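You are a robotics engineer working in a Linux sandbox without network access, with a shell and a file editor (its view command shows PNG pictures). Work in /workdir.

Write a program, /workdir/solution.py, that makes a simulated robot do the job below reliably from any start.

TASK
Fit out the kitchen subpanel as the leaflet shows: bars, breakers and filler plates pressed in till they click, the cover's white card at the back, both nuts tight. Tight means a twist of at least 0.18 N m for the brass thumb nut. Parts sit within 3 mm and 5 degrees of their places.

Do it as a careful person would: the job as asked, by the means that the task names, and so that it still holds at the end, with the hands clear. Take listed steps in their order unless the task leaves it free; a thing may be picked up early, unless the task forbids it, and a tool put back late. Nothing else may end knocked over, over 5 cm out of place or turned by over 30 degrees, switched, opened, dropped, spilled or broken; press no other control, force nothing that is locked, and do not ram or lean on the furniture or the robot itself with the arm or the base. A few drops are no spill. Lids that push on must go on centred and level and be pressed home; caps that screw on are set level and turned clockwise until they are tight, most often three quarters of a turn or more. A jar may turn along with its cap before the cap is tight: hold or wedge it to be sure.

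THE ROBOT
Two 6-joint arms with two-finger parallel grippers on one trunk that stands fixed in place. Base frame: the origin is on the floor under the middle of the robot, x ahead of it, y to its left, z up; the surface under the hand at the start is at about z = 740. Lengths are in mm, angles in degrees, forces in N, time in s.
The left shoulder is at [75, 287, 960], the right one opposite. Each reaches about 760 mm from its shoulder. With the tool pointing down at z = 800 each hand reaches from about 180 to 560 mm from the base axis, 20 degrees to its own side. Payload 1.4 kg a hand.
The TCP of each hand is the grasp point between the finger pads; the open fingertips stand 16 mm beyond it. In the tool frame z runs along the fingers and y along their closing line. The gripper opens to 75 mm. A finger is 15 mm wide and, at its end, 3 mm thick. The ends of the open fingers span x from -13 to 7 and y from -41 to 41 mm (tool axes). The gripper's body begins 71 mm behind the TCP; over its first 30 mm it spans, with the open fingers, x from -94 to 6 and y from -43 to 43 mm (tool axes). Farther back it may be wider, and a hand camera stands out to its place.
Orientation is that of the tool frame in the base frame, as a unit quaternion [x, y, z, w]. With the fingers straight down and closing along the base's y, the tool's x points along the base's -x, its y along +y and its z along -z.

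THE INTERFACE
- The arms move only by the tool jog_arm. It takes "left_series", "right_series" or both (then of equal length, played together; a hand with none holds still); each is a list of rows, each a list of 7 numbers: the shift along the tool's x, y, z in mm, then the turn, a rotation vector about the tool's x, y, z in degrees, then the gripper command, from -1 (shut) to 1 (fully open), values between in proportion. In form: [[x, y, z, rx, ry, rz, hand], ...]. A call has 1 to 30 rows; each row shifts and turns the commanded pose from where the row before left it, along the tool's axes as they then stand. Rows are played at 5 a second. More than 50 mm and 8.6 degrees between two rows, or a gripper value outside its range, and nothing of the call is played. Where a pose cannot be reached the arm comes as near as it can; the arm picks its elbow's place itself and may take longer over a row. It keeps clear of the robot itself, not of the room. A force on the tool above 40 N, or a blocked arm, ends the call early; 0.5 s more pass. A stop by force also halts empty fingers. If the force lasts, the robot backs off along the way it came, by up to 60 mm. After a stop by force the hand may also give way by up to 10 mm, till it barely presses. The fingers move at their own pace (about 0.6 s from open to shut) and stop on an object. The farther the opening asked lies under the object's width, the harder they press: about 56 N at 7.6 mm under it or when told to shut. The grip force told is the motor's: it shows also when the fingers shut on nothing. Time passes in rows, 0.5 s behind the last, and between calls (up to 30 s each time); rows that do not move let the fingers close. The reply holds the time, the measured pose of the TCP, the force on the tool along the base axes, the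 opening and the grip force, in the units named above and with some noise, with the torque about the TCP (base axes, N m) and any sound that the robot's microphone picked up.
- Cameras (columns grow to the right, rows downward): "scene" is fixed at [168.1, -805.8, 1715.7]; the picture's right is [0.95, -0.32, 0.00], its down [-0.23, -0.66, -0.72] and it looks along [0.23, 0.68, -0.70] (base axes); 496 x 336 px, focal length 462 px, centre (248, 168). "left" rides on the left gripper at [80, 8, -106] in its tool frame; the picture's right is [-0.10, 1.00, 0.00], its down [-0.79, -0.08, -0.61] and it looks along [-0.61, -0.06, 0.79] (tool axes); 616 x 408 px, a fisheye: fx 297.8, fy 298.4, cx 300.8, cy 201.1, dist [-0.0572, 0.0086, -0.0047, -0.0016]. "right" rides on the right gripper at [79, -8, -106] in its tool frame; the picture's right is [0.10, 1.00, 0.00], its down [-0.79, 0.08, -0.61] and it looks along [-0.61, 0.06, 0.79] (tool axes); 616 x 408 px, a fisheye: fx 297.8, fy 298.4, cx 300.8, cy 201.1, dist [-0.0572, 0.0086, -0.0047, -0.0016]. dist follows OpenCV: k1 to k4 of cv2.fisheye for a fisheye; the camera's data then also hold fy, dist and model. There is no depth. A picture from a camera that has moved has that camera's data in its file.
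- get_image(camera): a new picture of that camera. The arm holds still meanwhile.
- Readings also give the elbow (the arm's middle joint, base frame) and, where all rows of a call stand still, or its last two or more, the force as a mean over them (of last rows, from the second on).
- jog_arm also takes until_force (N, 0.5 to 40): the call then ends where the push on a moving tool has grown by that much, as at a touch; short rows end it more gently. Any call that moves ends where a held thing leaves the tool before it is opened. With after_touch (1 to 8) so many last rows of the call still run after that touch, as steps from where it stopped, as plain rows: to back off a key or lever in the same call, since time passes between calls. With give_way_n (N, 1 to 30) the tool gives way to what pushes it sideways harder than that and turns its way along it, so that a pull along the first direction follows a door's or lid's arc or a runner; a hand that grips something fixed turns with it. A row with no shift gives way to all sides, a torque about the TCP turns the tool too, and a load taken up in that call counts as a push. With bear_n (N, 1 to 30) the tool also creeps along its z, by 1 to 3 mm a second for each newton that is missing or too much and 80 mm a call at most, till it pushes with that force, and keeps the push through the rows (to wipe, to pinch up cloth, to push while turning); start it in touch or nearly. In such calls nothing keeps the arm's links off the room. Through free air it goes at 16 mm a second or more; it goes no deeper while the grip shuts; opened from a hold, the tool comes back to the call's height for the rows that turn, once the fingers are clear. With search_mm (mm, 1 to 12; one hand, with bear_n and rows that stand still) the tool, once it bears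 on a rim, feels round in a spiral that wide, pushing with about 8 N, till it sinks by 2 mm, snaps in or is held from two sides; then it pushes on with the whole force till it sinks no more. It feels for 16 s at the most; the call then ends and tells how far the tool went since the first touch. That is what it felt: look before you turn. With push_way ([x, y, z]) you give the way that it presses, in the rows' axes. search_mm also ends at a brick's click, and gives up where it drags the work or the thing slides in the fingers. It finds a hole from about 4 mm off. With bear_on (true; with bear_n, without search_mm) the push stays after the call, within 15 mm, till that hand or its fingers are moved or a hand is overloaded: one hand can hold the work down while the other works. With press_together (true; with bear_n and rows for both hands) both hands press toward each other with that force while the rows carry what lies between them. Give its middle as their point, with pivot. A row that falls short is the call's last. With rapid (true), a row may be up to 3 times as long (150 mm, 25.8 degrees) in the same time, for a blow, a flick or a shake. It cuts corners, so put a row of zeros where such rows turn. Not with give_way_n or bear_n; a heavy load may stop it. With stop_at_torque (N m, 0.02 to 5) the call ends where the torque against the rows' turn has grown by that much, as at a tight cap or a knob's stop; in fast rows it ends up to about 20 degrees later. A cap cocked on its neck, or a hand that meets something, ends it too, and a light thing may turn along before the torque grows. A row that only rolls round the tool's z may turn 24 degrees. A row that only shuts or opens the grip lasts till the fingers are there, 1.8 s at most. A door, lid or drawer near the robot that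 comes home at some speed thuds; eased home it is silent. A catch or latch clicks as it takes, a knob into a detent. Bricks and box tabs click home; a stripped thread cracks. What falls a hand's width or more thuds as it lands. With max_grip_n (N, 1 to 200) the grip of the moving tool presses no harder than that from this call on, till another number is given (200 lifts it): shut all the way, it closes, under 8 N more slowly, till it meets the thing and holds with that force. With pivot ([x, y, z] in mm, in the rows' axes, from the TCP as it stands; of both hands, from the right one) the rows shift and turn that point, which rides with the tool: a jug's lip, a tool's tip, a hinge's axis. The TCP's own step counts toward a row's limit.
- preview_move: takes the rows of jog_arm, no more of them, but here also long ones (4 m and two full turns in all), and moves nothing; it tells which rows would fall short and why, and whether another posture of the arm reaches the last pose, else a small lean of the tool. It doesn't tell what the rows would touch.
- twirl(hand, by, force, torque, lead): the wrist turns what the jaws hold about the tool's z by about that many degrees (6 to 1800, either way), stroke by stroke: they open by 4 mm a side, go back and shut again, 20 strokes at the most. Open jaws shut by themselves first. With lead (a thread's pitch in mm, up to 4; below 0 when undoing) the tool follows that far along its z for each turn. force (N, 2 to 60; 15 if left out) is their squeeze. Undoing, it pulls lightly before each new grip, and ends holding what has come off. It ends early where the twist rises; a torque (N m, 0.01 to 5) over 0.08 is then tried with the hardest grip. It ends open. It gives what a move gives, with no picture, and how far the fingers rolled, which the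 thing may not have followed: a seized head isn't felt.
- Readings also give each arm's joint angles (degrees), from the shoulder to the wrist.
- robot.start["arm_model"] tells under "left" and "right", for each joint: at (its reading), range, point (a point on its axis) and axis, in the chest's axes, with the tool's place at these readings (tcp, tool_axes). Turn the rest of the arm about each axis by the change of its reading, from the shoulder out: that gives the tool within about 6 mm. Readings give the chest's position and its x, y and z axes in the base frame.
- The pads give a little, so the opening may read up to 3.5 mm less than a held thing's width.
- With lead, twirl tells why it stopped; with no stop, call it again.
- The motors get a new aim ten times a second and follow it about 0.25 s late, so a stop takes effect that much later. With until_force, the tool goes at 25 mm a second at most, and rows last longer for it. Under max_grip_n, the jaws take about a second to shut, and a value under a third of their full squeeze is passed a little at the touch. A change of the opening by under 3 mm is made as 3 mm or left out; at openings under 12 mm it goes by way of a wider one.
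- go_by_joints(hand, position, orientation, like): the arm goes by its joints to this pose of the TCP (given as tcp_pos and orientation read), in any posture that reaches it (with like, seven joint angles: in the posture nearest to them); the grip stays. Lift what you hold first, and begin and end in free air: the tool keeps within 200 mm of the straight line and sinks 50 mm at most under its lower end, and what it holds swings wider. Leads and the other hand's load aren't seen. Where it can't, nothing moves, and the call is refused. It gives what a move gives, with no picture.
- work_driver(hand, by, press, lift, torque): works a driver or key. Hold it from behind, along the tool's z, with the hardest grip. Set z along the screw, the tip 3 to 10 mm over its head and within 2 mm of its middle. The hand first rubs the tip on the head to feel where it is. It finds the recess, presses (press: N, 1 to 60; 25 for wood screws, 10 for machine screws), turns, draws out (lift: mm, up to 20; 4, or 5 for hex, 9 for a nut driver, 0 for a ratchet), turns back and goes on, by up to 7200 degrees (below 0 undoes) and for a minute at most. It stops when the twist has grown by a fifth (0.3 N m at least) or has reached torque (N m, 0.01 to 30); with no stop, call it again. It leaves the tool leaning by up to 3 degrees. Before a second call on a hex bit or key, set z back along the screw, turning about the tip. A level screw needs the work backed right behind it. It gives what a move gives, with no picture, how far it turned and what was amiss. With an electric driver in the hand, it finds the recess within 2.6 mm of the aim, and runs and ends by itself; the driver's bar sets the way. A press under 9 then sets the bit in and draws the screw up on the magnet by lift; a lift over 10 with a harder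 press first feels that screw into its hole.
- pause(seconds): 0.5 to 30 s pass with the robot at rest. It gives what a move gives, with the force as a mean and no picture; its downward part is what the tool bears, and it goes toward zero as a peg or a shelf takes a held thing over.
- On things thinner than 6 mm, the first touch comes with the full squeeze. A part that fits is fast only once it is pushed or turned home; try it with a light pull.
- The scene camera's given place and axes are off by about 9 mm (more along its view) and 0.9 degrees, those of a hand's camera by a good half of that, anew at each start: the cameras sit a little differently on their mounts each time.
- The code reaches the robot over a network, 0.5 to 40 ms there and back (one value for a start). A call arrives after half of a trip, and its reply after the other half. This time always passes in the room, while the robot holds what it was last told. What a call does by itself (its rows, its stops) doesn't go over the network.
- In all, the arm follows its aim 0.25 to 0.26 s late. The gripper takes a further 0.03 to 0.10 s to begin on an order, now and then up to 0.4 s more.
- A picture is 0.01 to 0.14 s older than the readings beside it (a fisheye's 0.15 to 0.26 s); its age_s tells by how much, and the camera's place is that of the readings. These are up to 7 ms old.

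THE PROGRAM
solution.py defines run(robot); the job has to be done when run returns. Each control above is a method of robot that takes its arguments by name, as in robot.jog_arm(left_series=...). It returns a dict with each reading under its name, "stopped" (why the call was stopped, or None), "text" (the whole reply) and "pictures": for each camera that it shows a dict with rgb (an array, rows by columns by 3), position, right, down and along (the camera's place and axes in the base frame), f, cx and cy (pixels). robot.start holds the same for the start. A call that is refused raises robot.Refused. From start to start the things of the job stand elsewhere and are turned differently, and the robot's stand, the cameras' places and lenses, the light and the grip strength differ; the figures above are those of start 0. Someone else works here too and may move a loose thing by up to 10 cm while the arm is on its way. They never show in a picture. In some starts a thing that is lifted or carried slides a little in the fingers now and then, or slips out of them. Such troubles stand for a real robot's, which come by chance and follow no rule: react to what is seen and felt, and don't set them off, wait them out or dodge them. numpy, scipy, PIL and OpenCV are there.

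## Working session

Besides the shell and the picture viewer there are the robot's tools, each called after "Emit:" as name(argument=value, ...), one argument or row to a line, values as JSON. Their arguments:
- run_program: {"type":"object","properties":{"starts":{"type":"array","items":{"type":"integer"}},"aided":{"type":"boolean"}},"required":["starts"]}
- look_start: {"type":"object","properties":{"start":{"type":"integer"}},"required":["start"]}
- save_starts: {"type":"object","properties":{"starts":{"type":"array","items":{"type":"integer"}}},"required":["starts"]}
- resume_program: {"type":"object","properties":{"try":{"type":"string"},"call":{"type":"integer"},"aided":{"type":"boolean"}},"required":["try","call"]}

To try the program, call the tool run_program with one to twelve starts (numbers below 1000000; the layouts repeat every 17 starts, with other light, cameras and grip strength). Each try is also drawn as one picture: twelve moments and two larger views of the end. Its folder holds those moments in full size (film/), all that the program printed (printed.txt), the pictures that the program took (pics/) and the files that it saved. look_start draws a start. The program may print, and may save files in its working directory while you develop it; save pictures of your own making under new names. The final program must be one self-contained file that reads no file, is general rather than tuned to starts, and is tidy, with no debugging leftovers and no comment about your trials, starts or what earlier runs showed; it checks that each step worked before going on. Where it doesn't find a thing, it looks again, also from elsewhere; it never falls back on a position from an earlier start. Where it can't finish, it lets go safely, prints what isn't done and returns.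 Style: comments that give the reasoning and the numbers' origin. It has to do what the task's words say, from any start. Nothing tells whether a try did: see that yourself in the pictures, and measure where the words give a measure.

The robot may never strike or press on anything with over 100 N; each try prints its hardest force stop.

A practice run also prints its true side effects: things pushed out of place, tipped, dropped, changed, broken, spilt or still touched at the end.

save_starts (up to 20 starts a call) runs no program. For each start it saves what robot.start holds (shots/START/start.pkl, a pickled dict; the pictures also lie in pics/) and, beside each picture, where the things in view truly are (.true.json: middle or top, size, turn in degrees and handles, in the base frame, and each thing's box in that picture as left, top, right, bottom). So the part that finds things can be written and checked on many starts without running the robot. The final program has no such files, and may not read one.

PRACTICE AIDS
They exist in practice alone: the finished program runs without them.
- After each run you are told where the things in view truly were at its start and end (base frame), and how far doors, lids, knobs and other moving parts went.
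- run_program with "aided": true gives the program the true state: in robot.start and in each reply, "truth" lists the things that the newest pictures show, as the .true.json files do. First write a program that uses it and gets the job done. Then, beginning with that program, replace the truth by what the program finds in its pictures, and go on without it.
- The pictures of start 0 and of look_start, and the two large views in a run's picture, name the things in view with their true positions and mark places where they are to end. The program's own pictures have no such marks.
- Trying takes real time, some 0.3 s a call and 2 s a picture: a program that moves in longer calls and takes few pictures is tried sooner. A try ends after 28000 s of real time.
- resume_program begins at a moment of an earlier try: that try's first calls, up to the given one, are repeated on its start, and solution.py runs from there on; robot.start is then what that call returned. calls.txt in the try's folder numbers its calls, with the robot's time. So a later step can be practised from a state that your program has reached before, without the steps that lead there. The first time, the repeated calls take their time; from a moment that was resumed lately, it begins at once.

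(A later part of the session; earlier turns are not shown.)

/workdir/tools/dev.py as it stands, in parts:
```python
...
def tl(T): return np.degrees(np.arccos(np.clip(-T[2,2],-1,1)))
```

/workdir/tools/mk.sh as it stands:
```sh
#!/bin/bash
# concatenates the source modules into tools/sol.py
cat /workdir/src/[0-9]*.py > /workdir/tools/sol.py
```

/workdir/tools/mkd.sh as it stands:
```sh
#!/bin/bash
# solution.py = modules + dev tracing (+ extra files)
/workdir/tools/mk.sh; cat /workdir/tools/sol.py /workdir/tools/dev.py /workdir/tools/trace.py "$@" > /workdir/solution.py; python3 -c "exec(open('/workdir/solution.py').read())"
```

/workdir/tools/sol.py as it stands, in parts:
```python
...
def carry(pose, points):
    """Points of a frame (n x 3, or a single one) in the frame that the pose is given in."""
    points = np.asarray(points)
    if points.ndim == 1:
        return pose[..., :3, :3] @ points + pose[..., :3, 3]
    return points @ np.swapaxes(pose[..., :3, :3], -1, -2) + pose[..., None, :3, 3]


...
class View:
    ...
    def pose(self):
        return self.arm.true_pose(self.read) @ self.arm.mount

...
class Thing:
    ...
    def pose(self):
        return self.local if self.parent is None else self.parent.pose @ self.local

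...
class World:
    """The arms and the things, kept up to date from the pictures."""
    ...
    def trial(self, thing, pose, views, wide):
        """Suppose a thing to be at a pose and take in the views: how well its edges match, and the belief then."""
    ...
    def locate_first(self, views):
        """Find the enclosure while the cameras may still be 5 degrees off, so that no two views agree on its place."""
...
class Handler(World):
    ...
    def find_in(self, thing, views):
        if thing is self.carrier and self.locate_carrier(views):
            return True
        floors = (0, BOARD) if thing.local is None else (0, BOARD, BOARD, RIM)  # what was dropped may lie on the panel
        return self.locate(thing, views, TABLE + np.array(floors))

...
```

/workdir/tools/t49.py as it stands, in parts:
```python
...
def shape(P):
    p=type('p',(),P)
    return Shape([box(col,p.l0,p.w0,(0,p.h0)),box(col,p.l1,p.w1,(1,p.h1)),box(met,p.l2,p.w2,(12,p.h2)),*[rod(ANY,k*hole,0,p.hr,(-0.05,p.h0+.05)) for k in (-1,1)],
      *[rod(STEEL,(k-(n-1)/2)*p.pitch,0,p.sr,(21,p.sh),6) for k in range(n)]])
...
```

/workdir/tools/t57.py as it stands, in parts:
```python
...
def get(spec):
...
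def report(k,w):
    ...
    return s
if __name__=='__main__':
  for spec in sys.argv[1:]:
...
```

```bash
cd /workdir/tools; cat > t67.py <<'E'
exec(open('t57.py').read().split("if __name__")[0])
_ch=World.choose
def choose(self,thing,options,views,wide):
    if thing.name=='nut':
        most=max(g for _,g in options)
        for p,g in options:
            t=self.trial(thing,p,views,wide);print('   ',carry(p,thing.shape.middle).round(),'tilt%.0f gain%.2f match%.2f size%.0f'%(180-tl(p),g/most,t.match,t.size), 'dist',[int(np.linalg.norm(v.pose[:3,3]-p[:3,3])) for v in views[:3]])
        print()
    return _ch(self,thing,options,views,wide)
World.choose=choose
for spec in sys.argv[1:]:
    k,w,V=get(spec);w.locate_first(V)
    for th in w.things:
        if th in w.lost: w.find_in(th,V)
    print(spec,report(k,w),flush=True)
E
(OMP_NUM_THREADS=1 python3 t67.py 11 > /tmp/a.txt 2>&1 &); OMP_NUM_THREADS=1 python3 t67.py 2; sleep 20; cat /tmp/a.txt; cat ../src/45_search.py
```

```text
    [ 474. -223.  759.] tilt82 gain1.00 match0.59 size307 dist [341, 361, 381]
    [ 470. -222.  759.] tilt103 gain0.97 match0.56 size299 dist [335, 354, 369]
    [ 471. -223.  763.] tilt176 gain0.97 match0.58 size291 dist [326, 345, 363]
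    [ 470. -222.  760.] tilt38 gain0.97 match0.59 size292 dist [344, 362, 378]
    [ 471. -222.  760.] tilt52 gain0.96 match0.59 size286 dist [342, 363, 380]

    [518. -19. 756.] tilt6 gain1.00 match0.69 size206 dist [396, 402, 467]
    [516. -19. 758.] tilt98 gain0.98 match0.64 size228 dist [382, 387, 456]
    [519. -19. 760.] tilt173 gain0.95 match0.63 size218 dist [380, 385, 453]
    [520. -20. 756.] tilt53 gain0.95 match0.59 size188 dist [396, 403, 464]

2  | cover [9. 2. 0.] tilt 0/0 | nut [-0. -1.  4.] tilt 73/0
    [ 535. -196.  759.] tilt95 gain1.00 match0.65 size277 dist [340, 368, 394]
    [ 538. -196.  759.] tilt82 gain0.98 match0.67 size270 dist [348, 377, 407]
    [ 538. -197.  757.] tilt58 gain0.98 match0.66 size246 dist [352, 380, 409]
    [ 539. -195.  756.] tilt52 gain0.98 match0.64 size232 dist [354, 384, 412]
    [ 536. -194.  758.] tilt48 gain0.98 match0.67 size267 dist [350, 380, 407]

    [583. -14. 756.] tilt2 gain1.00 match0.69 size224 dist [413, 435, 474]
    [584. -14. 760.] tilt178 gain0.97 match0.64 size240 dist [397, 420, 461]
    [581. -14. 758.] tilt96 gain0.97 match0.59 size218 dist [400, 421, 462]
    [584. -15. 757.] tilt52 gain0.96 match0.65 size222 dist [410, 437, 472]
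    [582. -15. 758.] tilt86 gain0.96 match0.61 size239 dist [399, 425, 461]

11  | enclosure [-9.  1. -2.] tilt 0/0 | cover [-15.   2.   0.] tilt 0/0 | ground bar [ 5.  6. -1.] tilt 89/90 | nut [6. 1. 4.] tilt 89/0
# ---------------------------------------------------------------------------------------------
# Finding a thing anywhere: guess many poses, and keep the one whose colours explain the most
# ---------------------------------------------------------------------------------------------


@functools.cache
class Dots:
    """About so many points on a shape's outside. Small patches of a colour tell the most, so they get more."""

    WAYS = carry(turn(Z, 137.5 * np.arange(200)) @ turn(Y, np.degrees(np.arccos(np.linspace(1, -1, 200)))), (0, 0, 1))

    def __init__(self, shape, count):
        materials, corners, normals = (np.array(column) for column in zip(*shape.faces))
        areas = np.linalg.norm(np.cross(corners[:, 1] - corners[:, 0], corners[:, 2] - corners[:, 0]), axis=1) / 2
        face = np.searchsorted(np.cumsum(areas) / areas.sum(), (np.arange(12000) + 0.5) / 12000)
        points = np.einsum("nk,nki->ni", np.random.default_rng(0).dirichlet((1, 1, 1), len(face)), corners[face])
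        outside = (shape.distance(points + 0.02 * normals[face]) > 0) & (materials[face] != ANY)
        points, normals, materials = points[outside], normals[face[outside]], materials[face[outside]]
        # Again and again take the one that is farthest from all taken; it stands for those nearest to it.
        density = np.bincount(materials)[materials, None] ** -0.2
        places = np.c_[points, normals * shape.radius / np.sqrt(count) * 3] * density
        places = np.float32(np.c_[places, 1000 * materials])
        kept, apart, nearest = [], np.full(len(places), np.inf), np.zeros(len(places), int)
        for number in range(count):
            kept.append(apart.argmax())
            squares = np.einsum("ni,ni->n", *[places - places[kept[-1]]] * 2)
            nearest[squares < apart], apart = number, np.minimum(apart, squares)
        share = np.bincount(nearest)
        middles = np.transpose([np.bincount(nearest, column) / share for column in points.T])
        middles -= normals[kept] * np.sum((middles - points[kept]) * normals[kept], 1, keepdims=True)
        self.points, self.normals, self.materials = np.float32(middles), np.float32(normals[kept]), materials[kept]
        self.areas, self.middle = np.float32(share * areas.sum() / len(face)), shape.middle
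        self.open = np.ones((len(self.WAYS), len(kept)), np.float32)  # for a camera 350 mm away in each of the ways
        for row, camera in zip(self.open, shape.middle + 350 * self.WAYS):
            front = np.sum((camera - self.points) * self.normals, 1) > 0
            rays = self.points[front] - camera
            row[front] = shape.cast(camera, unit(rays))[0] > np.linalg.norm(rays, axis=1) - 0.5

    def unhidden(self, cameras):
        """How far each dot is clear of the shape's other parts, for cameras at these places in its frame."""
        weights = np.maximum(np.float32(unit(cameras - self.middle) @ self.WAYS.T) - 0.965, 0)  # ways within 15 degrees
        used = weights.any(0)
        return cv2.gemm(weights[:, used] / weights.sum(1, keepdims=True), self.open[used], 1, None, 0)


class Evidence:
    """What a view shows of a kind of thing, beyond the bare wood and the bodies that are placed already."""

    POOR = -3.5  # all scores below this count alike: the pixel shows something else

    def __init__(self, view, bodies, kind):
        self.view, self.pose = view, view.pose
        rows, columns = view.clear.shape
        bodies = [Body(body.shape, inverse(self.pose) @ body.pose) for body in bodies] + view.fingers()
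        depth, index, material, _ = cast(np.zeros(3), view.grid, bodies)
        material[(index < 0) | (material == PLY)] = WOOD
        depth, material = (np.float32(values).reshape(rows // 2, -1).repeat(2, 0).repeat(2, 1)
                           for values in (depth, material))
        self.depth, self.backdrop = view.clear * depth, np.full((rows, columns), self.POOR, np.float32)
        for stuff in (WOOD, PLY, *np.unique(material[::2, ::2]).astype(int)):
            near = cv2.dilate(np.uint8(material == (WOOD if stuff == PLY else stuff)), np.ones((3, 3), np.uint8)) > 0
            self.backdrop[near] = np.maximum(self.backdrop[near], view.scores[near, stuff])
        # Patches of its colour that are far larger than itself are floor or furniture.
        window = [int(4 * kind.shape.radius * view.focal[0] / max(self.pose[Z, 3] - TABLE, 100))] * 2
        uncovered = np.float32(self.depth > 150)
        for key in () if kind.large else kind.keys:
            excess = np.maximum(view.scores[..., key] - self.backdrop, 0) * uncovered
            self.backdrop += np.minimum(excess, 1.5 * cv2.blur(excess, window) / (cv2.blur(uncovered, window) + 0.05))

    def gains(self, points, materials):
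        """How much better these materials at these points (camera frame) fit than the backdrop; which of them show."""
        rows, columns = self.view.cells(self.view.project(points))
        shown = self.depth[rows, columns] > np.sqrt(np.einsum("...i,...i", points, points)) - 4
        scores = np.maximum(np.float32(self.view.scores[rows, columns, materials]), self.POOR)
        return shown * (scores - self.backdrop[rows, columns]), shown

    def worth(self, poses, dots):
        """For each pose of a shape, the gains summed over the pixels that it covers, and their number."""
        poses = np.float32(inverse(self.pose) @ poses)
        points = carry(poses, dots.points)
        cameras = inverse(poses)[:, :3, 3]
        facing = np.maximum(cameras @ dots.normals.T - np.sum(dots.points * dots.normals, 1), 0)
        pixels = facing * dots.areas * dots.unhidden(cameras) * self.view.focal[0] ** 2
        pixels /= np.einsum("kni,kni->kn", points, points) ** 1.5
        gains, shown = self.gains(points, dots.materials)
        return np.array([(gains * pixels).sum(1), (shown * pixels).sum(1)])


def worth(evidence, poses, dots):
    return sum(piece.worth(poses, dots) for piece in evidence)


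def in_work_area(points):
    """Ahead of the robot's own table, and no farther from it than the leaflet stands."""
    return (points[..., X] > 170) & (points[..., X] < 900) & (np.abs(points[..., Y]) < 850)


def guesses(evidence, kind, key, floors, within=in_work_area, count=2000):
    """Poses at rest on one of these floors, within an area, that put a spot of a key colour on such a pixel."""
    random, dots = np.random.default_rng(0), Dots(kind.shape, 400)
    spots, normals = dots.points[dots.materials == key], dots.normals[dots.materials == key]
    cameras, rays = [], []
    for piece in evidence:
        score = piece.view.scores[..., key]
        rows, columns = np.nonzero((score > -1) & (score > piece.backdrop + 1) & (piece.depth > 0))
        rays.append(piece.view.rays(np.c_[columns, rows]) @ piece.pose[:3, :3].T)
        cameras.append(np.tile(piece.pose[:3, 3], (len(rows), 1)))
    cameras, rays = np.vstack(cameras), np.vstack(rays)
    usable = np.flatnonzero((rays[:, Z] < -0.2) & within(cameras + rays * (TABLE + 20 - cameras[:, Z:]) / rays[:, Z:]))
    if not len(usable):
        return np.zeros((0, 4, 4))
    pixel, spot, rest = (random.choice(among, 20 * count) for among in (usable, len(spots), len(kind.rests)))
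    cameras, rays, poses = cameras[pixel], rays[pixel], turn(Z, random.uniform(0, 360, 20 * count)) @ kind.rests[rest]
    spots, normals = (np.einsum("nij,nj->ni", poses[:, :3, :3], values[spot]) for values in (spots, normals))
    heights = spots[:, Z] + poses[:, Z, 3] + random.choice(floors, 20 * count)
    points = cameras + rays * ((heights - cameras[:, Z]) / rays[:, Z])[:, None]
    poses[:, :3, 3] = points - spots
    # The spot has to face the camera, and the other views should show its colour at that point too.
    agree = sum(piece.gains(carry(inverse(piece.pose), points), key)[0] for piece in evidence)
    agree = np.where((np.sum(normals * rays, 1) < 0) & within(points), agree, -np.inf)
    return poses[np.argsort(-agree * random.uniform(0.3, 1, len(agree)))[:count]]


def climb(evidence, shape, pose, cover, dots=400, trials=80, rounds=6):
    """The pose that explains the most, within about this covariance, by sampling ever closer round the best."""
    random, root = np.random.default_rng(0), np.linalg.cholesky(cover)
    centre, scatter = np.zeros(6), np.eye(6)
    for _ in range(rounds):
        steps = centre + random.standard_normal((trials, 6)) @ scatter.T
        gain, pixels = worth(evidence, pose @ nudge(steps @ root.T, shape.middle), Dots(shape, dots))
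        best = steps[np.argsort(0.004 * pixels.mean() * np.sum(steps**2, 1) - gain)[: trials // 7]] - centre
        # Scatter is taken round the old centre, so that it stays wide along the way that it is going.
        scatter = np.linalg.cholesky(0.8 * best.T @ best / len(best) + 0.2 * scatter @ scatter.T)
        centre = centre + best.mean(0)
    return pose @ nudge(root @ centre, shape.middle)


def ranked(evidence, kind, poses, dots):
    """The poses and their gains, the best first. The less a pose looks like lying still, the more it has to explain."""
    poses = np.array(poses)
    gains = worth(evidence, poses, Dots(kind.shape, dots))[0]
    gains -= np.abs(gains) * (kind.lean(poses) / 110) ** 2
    return poses[np.argsort(-gains)], -np.sort(-gains)


def unlike(kind, poses, most):
    """Indices of the first so many poses that differ clearly from all before them."""
    left, picked = np.arange(len(poses)), []
    while len(left) and len(picked) < most:
        picked.append(left[0])
        left = left[~kind.alike(poses[left], poses[left[0]])]
    return picked


def nearest_views(evidence, shape, pose, most=6):
    pixels = np.array([piece.worth(pose[None], Dots(shape, 120))[1, 0] for piece in evidence])
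    return [evidence[k] for k in np.argsort(-pixels)[: np.clip(np.count_nonzero(pixels), 1, most)]]


def candidates(evidence, kind, poses):
    """Breed from these poses; gives the few that explain nearly the most, with their gains."""
    random, shape, root = np.random.default_rng(0), kind.shape, np.linalg.cholesky(kind.slack)
    poses = ranked(evidence, kind, poses, 120)[0]
    for scale in (1.2, 1.0, 0.8, 0.6):
        parents = poses[unlike(kind, poses, 16)]
        poses = parents[:, None] @ nudge(random.standard_normal((len(parents), 24, 6)) @ root.T * scale, shape.middle)
        # A box looks much the same after a quarter or half turn, so the best is tried in all such ways.
        poses = ranked(evidence, kind, [*parents, *poses.reshape(-1, 4, 4), *parents[0] @ kind.turns], 120)[0]
    poses, gains = ranked(evidence, kind, poses[unlike(kind, poses, 8)], 400)
    poses = [climb(nearest_views(evidence, shape, pose), shape, pose, kind.slack / 2)
             for pose in poses[gains >= gains[0] - abs(gains[0]) / 3][:5]]
    best = ranked(evidence, kind, poses, 1200)[0][0]
    poses, gains = ranked(evidence, kind, [*poses, *best @ kind.turns], 1200)
    return [(poses[k], gains[k]) for k in unlike(kind, poses, 5) if gains[k] >= gains[0] - abs(gains[0]) / 7]
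```

```bash
cd /workdir; cp -r src src_bak7; tools/mkd.sh; df -h /workdir | tail -1; du -sh runs
```

```text
/dev/vda        252G   11G   71G  13% /
8.6G	runs
```

Emit:
run_program(
  starts=[81,76,78,69,72,77,83,84,74,82],
  aided=true,
)

```text
start 81: the program ran to its end; ended at 1686 s after 1011 calls; force stops 0; side effects: none; picture: runs/033_start81/film.png
truly, at the start (base frame, mm): subpanel enclosure middle [512.0, 234.0, 775.0], turned -86.0 degrees; subpanel cover middle [453.0, 597.0, 753.0], turned 74.0 degrees; black double breaker middle [324.0, 84.0, 763.0], turned 124.0 degrees; red single breaker middle [505.0, 33.0, 782.0], turned -90.0 degrees; red single breaker middle [395.0, -100.0, 782.0], turned -90.0 degrees; yellow single breaker middle [505.0, -73.0, 782.0], turned -90.0 degrees; blue single breaker middle [395.0, -45.0, 782.0], turned -90.0 degrees; green single breaker middle [505.0, -20.0, 782.0], turned -90.0 degrees; blue single breaker middle [395.0, -155.0, 782.0], turned -90.0 degrees; white neutral bar middle [580.0, -18.0, 761.0], turned -90.0 degrees; green ground bar middle [671.0, -96.0, 753.0], turned -134.0 degrees; white filler plate middle [497.0, -120.0, 756.0], turned -90.0 degrees; white filler plate middle [497.0, -170.0, 756.0], turned -90.0 degrees; brass thumb nut middle [563.0, -156.0, 757.0], turned 138.0 degrees; brass thumb nut middle [683.0, 152.0, 748.0], turned -107.0 degrees; breaker carrier middle [490.0, -65.0, 748.0], turned -90.0 degrees
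truly, at the end (base frame, mm): subpanel enclosure middle [497.0, 232.0, 775.0], turned -85.0 degrees; subpanel cover middle [498.0, 231.0, 808.0], turned -85.0 degrees; black double breaker middle [491.0, 308.0, 782.0], turned -85.0 degrees; red single breaker middle [493.0, 279.0, 782.0], turned -86.0 degrees; red single breaker middle [495.0, 260.0, 782.0], turned -85.0 degrees; yellow single breaker middle [496.0, 241.0, 782.0], turned -85.0 degrees; blue single breaker middle [499.0, 203.0, 782.0], turned -85.0 degrees; green single breaker middle [501.0, 184.0, 782.0], turned -86.0 degrees; blue single breaker middle [502.0, 166.0, 782.0], turned -86.0 degrees; white filler plate middle [499.0, 222.0, 798.0], turned -85.0 degrees; white filler plate middle [505.0, 146.0, 799.0], turned -86.0 degrees; brass thumb nut middle [586.0, 126.0, 805.0], turned 116.0 degrees; brass thumb nut middle [408.0, 337.0, 805.0], turned -144.0 degrees
Setback: the filler isn't where it was
The subpanel is fitted out.

start 76: the program ran to its end; ended at 1839 s after 1146 calls; force stops 0; side effects: none; picture: runs/033_start76/film.png
truly, at the start (base frame, mm): subpanel enclosure middle [481.0, 209.0, 775.0], turned -49.0 degrees; subpanel cover middle [517.0, 570.0, 753.0], turned -106.0 degrees; black double breaker middle [395.0, -27.0, 782.0], turned -90.0 degrees; red single breaker middle [505.0, -17.0, 782.0], turned -90.0 degrees; red single breaker middle [395.0, -150.0, 782.0], turned -90.0 degrees; yellow single breaker middle [505.0, -123.0, 782.0], turned -90.0 degrees; blue single breaker middle [395.0, -95.0, 782.0], turned -90.0 degrees; green single breaker middle [505.0, -70.0, 782.0], turned -90.0 degrees; blue single breaker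 middle [395.0, -205.0, 782.0], turned -90.0 degrees; white neutral bar middle [580.0, -68.0, 761.0], turned -90.0 degrees; green ground bar middle [707.0, -149.0, 748.0], turned 82.0 degrees; white filler plate middle [497.0, -170.0, 756.0], turned -90.0 degrees; white filler plate middle [497.0, -220.0, 756.0], turned -90.0 degrees; brass thumb nut middle [573.0, -210.0, 757.0], turned -90.0 degrees; brass thumb nut middle [623.0, -30.0, 757.0], turned -90.0 degrees; breaker carrier middle [490.0, -115.0, 748.0], turned -90.0 degrees
truly, at the end (base frame, mm): subpanel enclosure middle [481.0, 209.0, 775.0], turned -49.0 degrees; subpanel cover middle [482.0, 208.0, 808.0], turned -49.0 degrees; black double breaker middle [431.0, 266.0, 782.0], turned -49.0 degrees; red single breaker middle [450.0, 245.0, 782.0], turned -49.0 degrees; red single breaker middle [462.0, 230.0, 782.0], turned -49.0 degrees; yellow single breaker middle [475.0, 216.0, 782.0], turned -50.0 degrees; blue single breaker middle [499.0, 187.0, 782.0], turned -49.0 degrees; green single breaker middle [512.0, 173.0, 782.0], turned -49.0 degrees; blue single breaker middle [524.0, 158.0, 782.0], turned -50.0 degrees; white filler plate middle [488.0, 201.0, 799.0], turned 131.0 degrees; white filler plate middle [538.0, 144.0, 799.0], turned 132.0 degrees; brass thumb nut middle [615.0, 176.0, 805.0], turned -67.0 degrees; brass thumb nut middle [347.0, 241.0, 805.0], turned -65.0 degrees; breaker carrier middle [490.0, -115.0, 748.0], turned -90.0 degrees
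Setback: the ground bar slipped out of the fingers
Setback: no way to bring a filler to its place
The subpanel is fitted out.

start 78: the program ran to its end; ended at 1741 s after 907 calls; force stops 0; side effects: none; picture: runs/033_start78/film.png
truly, at the start (base frame, mm): subpanel enclosure middle [441.0, 292.0, 775.0], turned 24.0 degrees; subpanel cover middle [464.0, 626.0, 753.0], turned 97.0 degrees; black double breaker middle [345.0, 73.0, 782.0], turned -90.0 degrees; red single breaker middle [455.0, 83.0, 782.0], turned -90.0 degrees; red single breaker middle [345.0, -50.0, 782.0], turned -90.0 degrees; yellow single breaker middle [455.0, -23.0, 782.0], turned -90.0 degrees; blue single breaker middle [345.0, 5.0, 782.0], turned -90.0 degrees; green single breaker middle [455.0, 30.0, 782.0], turned -90.0 degrees; blue single breaker middle [345.0, -105.0, 782.0], turned -90.0 degrees; white neutral bar middle [530.0, 32.0, 761.0], turned -90.0 degrees; green ground bar middle [632.0, -57.0, 751.0], turned 52.0 degrees; white filler plate middle [447.0, -70.0, 756.0], turned -90.0 degrees; white filler plate middle [464.0, -125.0, 756.0], turned -99.0 degrees; brass thumb nut middle [523.0, -110.0, 757.0], turned -90.0 degrees; brass thumb nut middle [613.0, 112.0, 748.0], turned -174.0 degrees; breaker carrier middle [440.0, -15.0, 748.0], turned -90.0 degrees
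truly, at the end (base frame, mm): subpanel enclosure middle [455.0, 305.0, 775.0], turned 21.0 degrees; subpanel cover middle [386.0, 524.0, 784.0], turned 175.0 degrees; black double breaker middle [384.0, 278.0, 782.0], turned 21.0 degrees; red single breaker middle [411.0, 288.0, 782.0], turned 21.0 degrees; red single breaker middle [428.0, 295.0, 782.0], turned 20.0 degrees; yellow single breaker middle [446.0, 302.0, 782.0], turned 20.0 degrees; blue single breaker middle [482.0, 315.0, 782.0], turned 21.0 degrees; green single breaker middle [499.0, 322.0, 782.0], turned 21.0 degrees; blue single breaker middle [517.0, 329.0, 782.0], turned 21.0 degrees; white neutral bar middle [431.0, 367.0, 756.0], turned -158.0 degrees; green ground bar middle [479.0, 244.0, 756.0], turned 21.0 degrees; white filler plate middle [447.0, -70.0, 756.0], turned -90.0 degrees; white filler plate middle [464.0, -125.0, 756.0], turned -99.0 degrees; brass thumb nut middle [523.0, -110.0, 757.0], turned -90.0 degrees; brass thumb nut middle [613.0, 112.0, 748.0], turned -174.0 degrees
Setback: the green breaker slipped out of the fingers
Setback: the enclosure isn't where it was
Setback: it doesn't go home
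Setback: no way to bring a cover to its place
Setback: no way to bring a cover to its place
Setback: no way to bring a cover to its place
Setback: no way to bring a cover to its place
Setback: no way to bring a cover to its place
Setback: no way to bring a cover to its place
Setback: no way to bring a cover to its place
Setback: no way to bring a cover to its place
Setback: no way to bring a cover to its place
Setback: no way to bring a cover to its place
Setback: no way to bring a cover to its place
Setback: no way to bring a cover to its place
Setback: no way to bring a cover to its place
Setback: no way to bring a cover to its place
Setback: no way to bring a cover to its place
Setback: no way to bring a cover to its place
Not done: cover, nut, nut, filler, filler

start 69: the program ran to its end; ended at 1710 s after 1059 calls; force stops 0; side effects: none; picture: runs/033_start69/film.png
truly, at the start (base frame, mm): subpanel enclosure middle [355.0, 49.0, 775.0], turned 3.0 degrees; subpanel cover middle [388.0, 440.0, 753.0], turned -18.0 degrees; black double breaker middle [295.0, -127.0, 782.0], turned -90.0 degrees; red single breaker middle [405.0, -117.0, 782.0], turned -90.0 degrees; red single breaker middle [295.0, -250.0, 782.0], turned -90.0 degrees; yellow single breaker middle [405.0, -223.0, 782.0], turned -90.0 degrees; blue single breaker middle [295.0, -195.0, 782.0], turned -90.0 degrees; green single breaker middle [405.0, -170.0, 782.0], turned -90.0 degrees; blue single breaker middle [295.0, -305.0, 782.0], turned -90.0 degrees; white neutral bar middle [480.0, -168.0, 761.0], turned -90.0 degrees; green ground bar middle [553.0, -248.0, 756.0], turned -154.0 degrees; white filler plate middle [397.0, -270.0, 756.0], turned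 -90.0 degrees; white filler plate middle [397.0, -320.0, 756.0], turned -90.0 degrees; brass thumb nut middle [497.0, -312.0, 757.0], turned -168.0 degrees; brass thumb nut middle [544.0, 5.0, 748.0], turned 57.0 degrees; breaker carrier middle [390.0, -215.0, 748.0], turned -90.0 degrees
truly, at the end (base frame, mm): subpanel enclosure middle [355.0, 49.0, 775.0], turned 3.0 degrees; subpanel cover middle [354.0, 50.0, 808.0], turned 3.0 degrees; black double breaker middle [279.0, 45.0, 782.0], turned 3.0 degrees; red single breaker middle [308.0, 46.0, 782.0], turned 4.0 degrees; red single breaker middle [327.0, 47.0, 782.0], turned 3.0 degrees; yellow single breaker middle [346.0, 48.0, 782.0], turned 2.0 degrees; blue single breaker middle [383.0, 50.0, 782.0], turned 3.0 degrees; green single breaker middle [402.0, 51.0, 782.0], turned 3.0 degrees; blue single breaker middle [421.0, 52.0, 782.0], turned 3.0 degrees; white filler plate middle [363.0, 50.0, 799.0], turned -178.0 degrees; white filler plate middle [439.0, 54.0, 799.0], turned -177.0 degrees; brass thumb nut middle [463.0, 135.0, 805.0], turned -119.0 degrees; brass thumb nut middle [247.0, -37.0, 805.0], turned 2.0 degrees; breaker carrier middle [390.0, -215.0, 748.0], turned -90.0 degrees
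Setback: the neutral bar slipped out of the fingers
Setback: the blue breaker slipped out of the fingers
Setback: the blue breaker slipped out of the fingers
Setback: no way to bring a blue breaker to its place
Setback: the blue breaker slipped out of the fingers
Setback: stopped in row 1 (right hand): the arm was blocked (arm near the robot's body); the commanded pose is now the measured one
Setback: the nut doesn't get tight
The subpanel is fitted out.

start 72: the program ran to its end; ended at 1961 s after 1094 calls; force stops 0; side effects: none; picture: runs/033_start72/film.png
truly, at the start (base frame, mm): subpanel enclosure middle [471.0, 130.0, 775.0], turned 8.0 degrees; subpanel cover middle [487.0, 421.0, 753.0], turned 11.0 degrees; black double breaker middle [324.0, -109.0, 765.0], turned 179.0 degrees; red single breaker middle [495.0, -59.0, 753.0], turned 89.0 degrees; red single breaker middle [393.0, -252.0, 782.0], turned -91.0 degrees; yellow single breaker middle [504.0, -226.0, 782.0], turned -91.0 degrees; blue single breaker middle [394.0, -197.0, 782.0], turned -91.0 degrees; green single breaker middle [504.0, -173.0, 782.0], turned -91.0 degrees; blue single breaker middle [393.0, -307.0, 782.0], turned -91.0 degrees; white neutral bar middle [579.0, -173.0, 761.0], turned -91.0 degrees; green ground bar middle [653.0, -250.0, 755.0], turned -115.0 degrees; white filler plate middle [495.0, -273.0, 756.0], turned -91.0 degrees; white filler plate middle [495.0, -323.0, 756.0], turned -91.0 degrees; brass thumb nut middle [571.0, -314.0, 757.0], turned -91.0 degrees; brass thumb nut middle [637.0, -31.0, 748.0], turned 71.0 degrees; breaker carrier middle [489.0, -218.0, 748.0], turned -91.0 degrees
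truly, at the end (base frame, mm): subpanel enclosure middle [471.0, 130.0, 775.0], turned 8.0 degrees; subpanel cover middle [472.0, 130.0, 808.0], turned 8.0 degrees; black double breaker middle [395.0, 120.0, 782.0], turned 8.0 degrees; red single breaker middle [424.0, 124.0, 782.0], turned 7.0 degrees; red single breaker middle [443.0, 126.0, 782.0], turned 7.0 degrees; yellow single breaker middle [461.0, 129.0, 782.0], turned 7.0 degrees; blue single breaker middle [499.0, 134.0, 782.0], turned 7.0 degrees; green single breaker middle [518.0, 136.0, 782.0], turned 7.0 degrees; blue single breaker middle [537.0, 139.0, 782.0], turned 7.0 degrees; white filler plate middle [495.0, -273.0, 756.0], turned -91.0 degrees; white filler plate middle [495.0, -323.0, 756.0], turned -91.0 degrees; brass thumb nut middle [370.0, 36.0, 805.0], turned 92.0 degrees; brass thumb nut middle [611.0, -68.0, 748.0], turned -126.0 degrees; breaker carrier middle [489.0, -218.0, 748.0], turned -91.0 degrees
Setback: the red breaker slipped out of the fingers
Setback: the red breaker slipped out of the fingers
Setback: the red breaker slipped out of the fingers
Setback: the red breaker slipped out of the fingers
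Setback: the yellow breaker slipped out of the fingers
Setback: the blue breaker slipped out of the fingers
Setback: the nut slipped out of the fingers
Setback: no way to bring a nut to its place
Setback: no way to bring a nut to its place
Setback: no way to bring a nut to its place
Setback: no way to bring a nut to its place
Setback: no way to bring a nut to its place
Setback: no way to bring a nut to its place
Setback: no way to bring a nut to its place
Setback: no way to bring a nut to its place
Setback: no way to bring a nut to its place
Setback: no way to bring a nut to its place
Setback: no way to bring a nut to its place
Setback: no way to bring a nut to its place
Setback: no way to bring a nut to its place
Setback: no way to bring a nut to its place
Setback: no way to bring a nut to its place
Setback: no way to bring a nut to its place
Setback: no way to bring a nut to its place
Setback: no way to bring a nut to its place
Not done: nut, filler, filler

start 77: the program ran to its end; ended at 1491 s after 875 calls; force stops 0; side effects: none; picture: runs/033_start77/film.png
truly, at the start (base frame, mm): subpanel enclosure middle [408.0, 201.0, 775.0], turned 110.0 degrees; subpanel cover middle [367.0, 568.0, 753.0], turned -75.0 degrees; black double breaker middle [221.0, -18.0, 765.0], turned 180.0 degrees; red single breaker middle [405.0, -17.0, 782.0], turned -90.0 degrees; red single breaker middle [295.0, -150.0, 782.0], turned -90.0 degrees; yellow single breaker middle [405.0, -123.0, 782.0], turned -90.0 degrees; blue single breaker middle [228.0, -122.0, 757.0], turned 180.0 degrees; green single breaker middle [405.0, -70.0, 782.0], turned -90.0 degrees; blue single breaker middle [295.0, -205.0, 782.0], turned -90.0 degrees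; white neutral bar middle [480.0, -68.0, 761.0], turned -90.0 degrees; green ground bar middle [520.0, -175.0, 761.0], turned -90.0 degrees; white filler plate middle [397.0, -170.0, 756.0], turned -90.0 degrees; white filler plate middle [397.0, -220.0, 756.0], turned -90.0 degrees; brass thumb nut middle [462.0, -185.0, 757.0], turned 66.0 degrees; brass thumb nut middle [523.0, -30.0, 757.0], turned -90.0 degrees; breaker carrier middle [390.0, -115.0, 748.0], turned -90.0 degrees
truly, at the end (base frame, mm): subpanel enclosure middle [408.0, 201.0, 775.0], turned 110.0 degrees; subpanel cover middle [408.0, 202.0, 808.0], turned 110.0 degrees; black double breaker middle [434.0, 130.0, 782.0], turned 110.0 degrees; red single breaker middle [418.0, 174.0, 782.0], turned 111.0 degrees; red single breaker middle [424.0, 157.0, 782.0], turned 110.0 degrees; yellow single breaker middle [411.0, 192.0, 782.0], turned 111.0 degrees; blue single breaker middle [398.0, 228.0, 782.0], turned 111.0 degrees; green single breaker middle [391.0, 246.0, 782.0], turned 110.0 degrees; blue single breaker middle [385.0, 264.0, 782.0], turned 110.0 degrees; white filler plate middle [405.0, 211.0, 799.0], turned -70.0 degrees; white filler plate middle [378.0, 282.0, 799.0], turned 106.0 degrees; brass thumb nut middle [294.0, 279.0, 805.0], turned 27.0 degrees; breaker carrier middle [390.0, -115.0, 748.0], turned -90.0 degrees
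The subpanel is fitted out.

start 83: the program ran to its end; ended at 1380 s after 788 calls; force stops 0; side effects: none; picture: runs/033_start83/film.png
truly, at the start (base frame, mm): subpanel enclosure middle [393.0, 180.0, 775.0], turned -8.0 degrees; subpanel cover middle [388.0, 515.0, 753.0], turned 36.0 degrees; black double breaker middle [283.0, -86.0, 782.0], turned -84.0 degrees; red single breaker middle [391.0, -65.0, 782.0], turned -84.0 degrees; red single breaker middle [295.0, -208.0, 782.0], turned -84.0 degrees; yellow single breaker middle [402.0, -170.0, 782.0], turned -84.0 degrees; blue single breaker middle [289.0, -153.0, 782.0], turned -84.0 degrees; green single breaker middle [396.0, -118.0, 782.0], turned -84.0 degrees; blue single breaker middle [300.0, -263.0, 782.0], turned -84.0 degrees; white neutral bar middle [471.0, -109.0, 761.0], turned -84.0 degrees; green ground bar middle [552.0, -198.0, 755.0], turned -110.0 degrees; white filler plate middle [373.0, -214.0, 756.0], turned 119.0 degrees; white filler plate middle [403.0, -268.0, 756.0], turned -84.0 degrees; brass thumb nut middle [478.0, -250.0, 757.0], turned -84.0 degrees; brass thumb nut middle [556.0, 22.0, 748.0], turned 6.0 degrees; breaker carrier middle [386.0, -164.0, 748.0], turned -84.0 degrees
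truly, at the end (base frame, mm): subpanel enclosure middle [393.0, 180.0, 775.0], turned -8.0 degrees; subpanel cover middle [394.0, 180.0, 808.0], turned -8.0 degrees; black double breaker middle [318.0, 190.0, 782.0], turned -9.0 degrees; red single breaker middle [346.0, 187.0, 782.0], turned -8.0 degrees; red single breaker middle [365.0, 184.0, 782.0], turned -8.0 degrees; yellow single breaker middle [384.0, 181.0, 782.0], turned -8.0 degrees; blue single breaker middle [421.0, 176.0, 782.0], turned -8.0 degrees; green single breaker middle [440.0, 173.0, 782.0], turned -8.0 degrees; blue single breaker middle [459.0, 171.0, 782.0], turned -8.0 degrees; white filler plate middle [403.0, 179.0, 798.0], turned 173.0 degrees; white filler plate middle [479.0, 168.0, 799.0], turned -7.0 degrees; brass thumb nut middle [515.0, 244.0, 805.0], turned -134.0 degrees; breaker carrier middle [386.0, -164.0, 748.0], turned -84.0 degrees
Setback: it doesn't go home
The subpanel is fitted out.

start 84: the program ran to its end; ended at 1527 s after 896 calls; force stops 0; side effects: none; picture: runs/033_start84/film.png
truly, at the start (base frame, mm): subpanel enclosure middle [498.0, 238.0, 775.0], turned 21.0 degrees; subpanel cover middle [481.0, 610.0, 753.0], turned -109.0 degrees; black double breaker middle [395.0, 23.0, 782.0], turned -90.0 degrees; red single breaker middle [505.0, 33.0, 782.0], turned -90.0 degrees; red single breaker middle [395.0, -100.0, 782.0], turned -90.0 degrees; yellow single breaker middle [505.0, -73.0, 782.0], turned -90.0 degrees; blue single breaker middle [395.0, -45.0, 782.0], turned -90.0 degrees; green single breaker middle [505.0, -20.0, 782.0], turned -90.0 degrees; blue single breaker middle [395.0, -155.0, 782.0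], turned -90.0 degrees; white neutral bar middle [580.0, -18.0, 761.0], turned -90.0 degrees; green ground bar middle [627.0, -152.0, 757.0], turned -60.0 degrees; white filler plate middle [497.0, -120.0, 756.0], turned -90.0 degrees; white filler plate middle [497.0, -170.0, 756.0], turned -90.0 degrees; brass thumb nut middle [573.0, -160.0, 757.0], turned -90.0 degrees; brass thumb nut middle [623.0, 20.0, 757.0], turned -90.0 degrees; breaker carrier middle [490.0, -65.0, 748.0], turned -90.0 degrees
truly, at the end (base frame, mm): subpanel enclosure middle [499.0, 238.0, 775.0], turned 21.0 degrees; subpanel cover middle [499.0, 238.0, 808.0], turned 21.0 degrees; black double breaker middle [428.0, 210.0, 782.0], turned 22.0 degrees; red single breaker middle [454.0, 221.0, 782.0], turned 21.0 degrees; red single breaker middle [472.0, 227.0, 782.0], turned 20.0 degrees; yellow single breaker middle [490.0, 234.0, 782.0], turned 21.0 degrees; blue single breaker middle [525.0, 248.0, 782.0], turned 21.0 degrees; green single breaker middle [543.0, 255.0, 782.0], turned 21.0 degrees; blue single breaker middle [560.0, 262.0, 782.0], turned 22.0 degrees; white filler plate middle [508.0, 242.0, 799.0], turned -159.0 degrees; white filler plate middle [579.0, 270.0, 799.0], turned -160.0 degrees; brass thumb nut middle [574.0, 353.0, 805.0], turned -87.0 degrees; brass thumb nut middle [424.0, 123.0, 805.0], turned -148.0 degrees
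Setback: no way to bring a filler to its place
The subpanel is fitted out.

start 74: the program ran to its end; ended at 1766 s after 1056 calls; force stops 0; side effects: none; picture: runs/033_start74/film.png
truly, at the start (base frame, mm): subpanel enclosure middle [366.0, 122.0, 775.0], turned -85.0 degrees; subpanel cover middle [438.0, 499.0, 753.0], turned -78.0 degrees; black double breaker middle [295.0, -77.0, 782.0], turned -90.0 degrees; red single breaker middle [405.0, -67.0, 782.0], turned -90.0 degrees; red single breaker middle [295.0, -200.0, 782.0], turned -90.0 degrees; yellow single breaker middle [405.0, -173.0, 782.0], turned -90.0 degrees; blue single breaker middle [295.0, -145.0, 782.0], turned -90.0 degrees; green single breaker middle [405.0, -120.0, 782.0], turned -90.0 degrees; blue single breaker middle [295.0, -255.0, 782.0], turned -90.0 degrees; white neutral bar middle [480.0, -118.0, 761.0], turned -90.0 degrees; green ground bar middle [578.0, -203.0, 748.0], turned 96.0 degrees; white filler plate middle [375.0, -222.0, 756.0], turned -176.0 degrees; white filler plate middle [397.0, -270.0, 756.0], turned -90.0 degrees; brass thumb nut middle [451.0, -257.0, 757.0], turned -23.0 degrees; brass thumb nut middle [527.0, -20.0, 753.0], turned 177.0 degrees; breaker carrier middle [390.0, -165.0, 748.0], turned -90.0 degrees
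truly, at the end (base frame, mm): subpanel enclosure middle [366.0, 122.0, 775.0], turned -85.0 degrees; subpanel cover middle [367.0, 123.0, 808.0], turned -85.0 degrees; black double breaker middle [360.0, 198.0, 782.0], turned -85.0 degrees; red single breaker middle [362.0, 169.0, 782.0], turned -85.0 degrees; red single breaker middle [364.0, 150.0, 782.0], turned -85.0 degrees; yellow single breaker middle [366.0, 131.0, 782.0], turned -85.0 degrees; blue single breaker middle [369.0, 94.0, 782.0], turned -86.0 degrees; green single breaker middle [371.0, 75.0, 782.0], turned -85.0 degrees; blue single breaker middle [372.0, 56.0, 782.0], turned -85.0 degrees; white filler plate middle [368.0, 113.0, 799.0], turned -85.0 degrees; white filler plate middle [374.0, 38.0, 799.0], turned -85.0 degrees; brass thumb nut middle [456.0, 17.0, 805.0], turned -146.0 degrees; brass thumb nut middle [277.0, 227.0, 805.0], turned -43.0 degrees; breaker carrier middle [390.0, -165.0, 748.0], turned -90.0 degrees
Setback: it doesn't go home
Setback: no way to bring a nut to its place
Setback: no way to bring a nut to its place
Setback: no way to bring a nut to its place
Setback: no way to bring a nut to its place
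Setback: no way to bring a nut to its place
Setback: no way to bring a nut to its place
The subpanel is fitted out.

start 82: the program ran to its end; ended at 1423 s after 817 calls; force stops 0; side effects: none; picture: runs/033_start82/film.png
truly, at the start (base frame, mm): subpanel enclosure middle [460.0, 316.0, 775.0], turned 178.0 degrees; subpanel cover middle [461.0, 609.0, 753.0], turned 8.0 degrees; black double breaker middle [347.0, 140.0, 764.0], turned 119.0 degrees; red single breaker middle [461.0, 161.0, 773.0], turned -112.0 degrees; red single breaker middle [395.0, -50.0, 782.0], turned -90.0 degrees; yellow single breaker middle [505.0, -23.0, 782.0], turned -90.0 degrees; blue single breaker middle [322.0, 51.0, 756.0], turned 180.0 degrees; green single breaker middle [505.0, 30.0, 782.0], turned -90.0 degrees; blue single breaker middle [395.0, -105.0, 782.0], turned -90.0 degrees; white neutral bar middle [580.0, 52.0, 757.0], turned -89.0 degrees; green ground bar middle [634.0, -89.0, 757.0], turned 114.0 degrees; white filler plate middle [497.0, -70.0, 756.0], turned -90.0 degrees; white filler plate middle [497.0, -120.0, 756.0], turned -90.0 degrees; brass thumb nut middle [573.0, -110.0, 757.0], turned -90.0 degrees; brass thumb nut middle [664.0, 163.0, 748.0], turned 40.0 degrees; breaker carrier middle [490.0, -15.0, 748.0], turned -90.0 degrees
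truly, at the end (base frame, mm): subpanel enclosure middle [460.0, 316.0, 775.0], turned 178.0 degrees; subpanel cover middle [461.0, 315.0, 808.0], turned 178.0 degrees; black double breaker middle [536.0, 314.0, 782.0], turned 179.0 degrees; red single breaker middle [488.0, 315.0, 782.0], turned 179.0 degrees; red single breaker middle [507.0, 314.0, 782.0], turned 178.0 degrees; yellow single breaker middle [469.0, 316.0, 782.0], turned 179.0 degrees; blue single breaker middle [393.0, 318.0, 782.0], turned 178.0 degrees; green single breaker middle [412.0, 317.0, 782.0], turned 178.0 degrees; blue single breaker middle [431.0, 317.0, 782.0], turned 179.0 degrees; white filler plate middle [451.0, 315.0, 799.0], turned -2.0 degrees; white filler plate middle [375.0, 318.0, 799.0], turned 178.0 degrees; brass thumb nut middle [345.0, 239.0, 805.0], turned 109.0 degrees; brass thumb nut middle [574.0, 392.0, 805.0], turned -3.0 degrees
The subpanel is fitted out.
```

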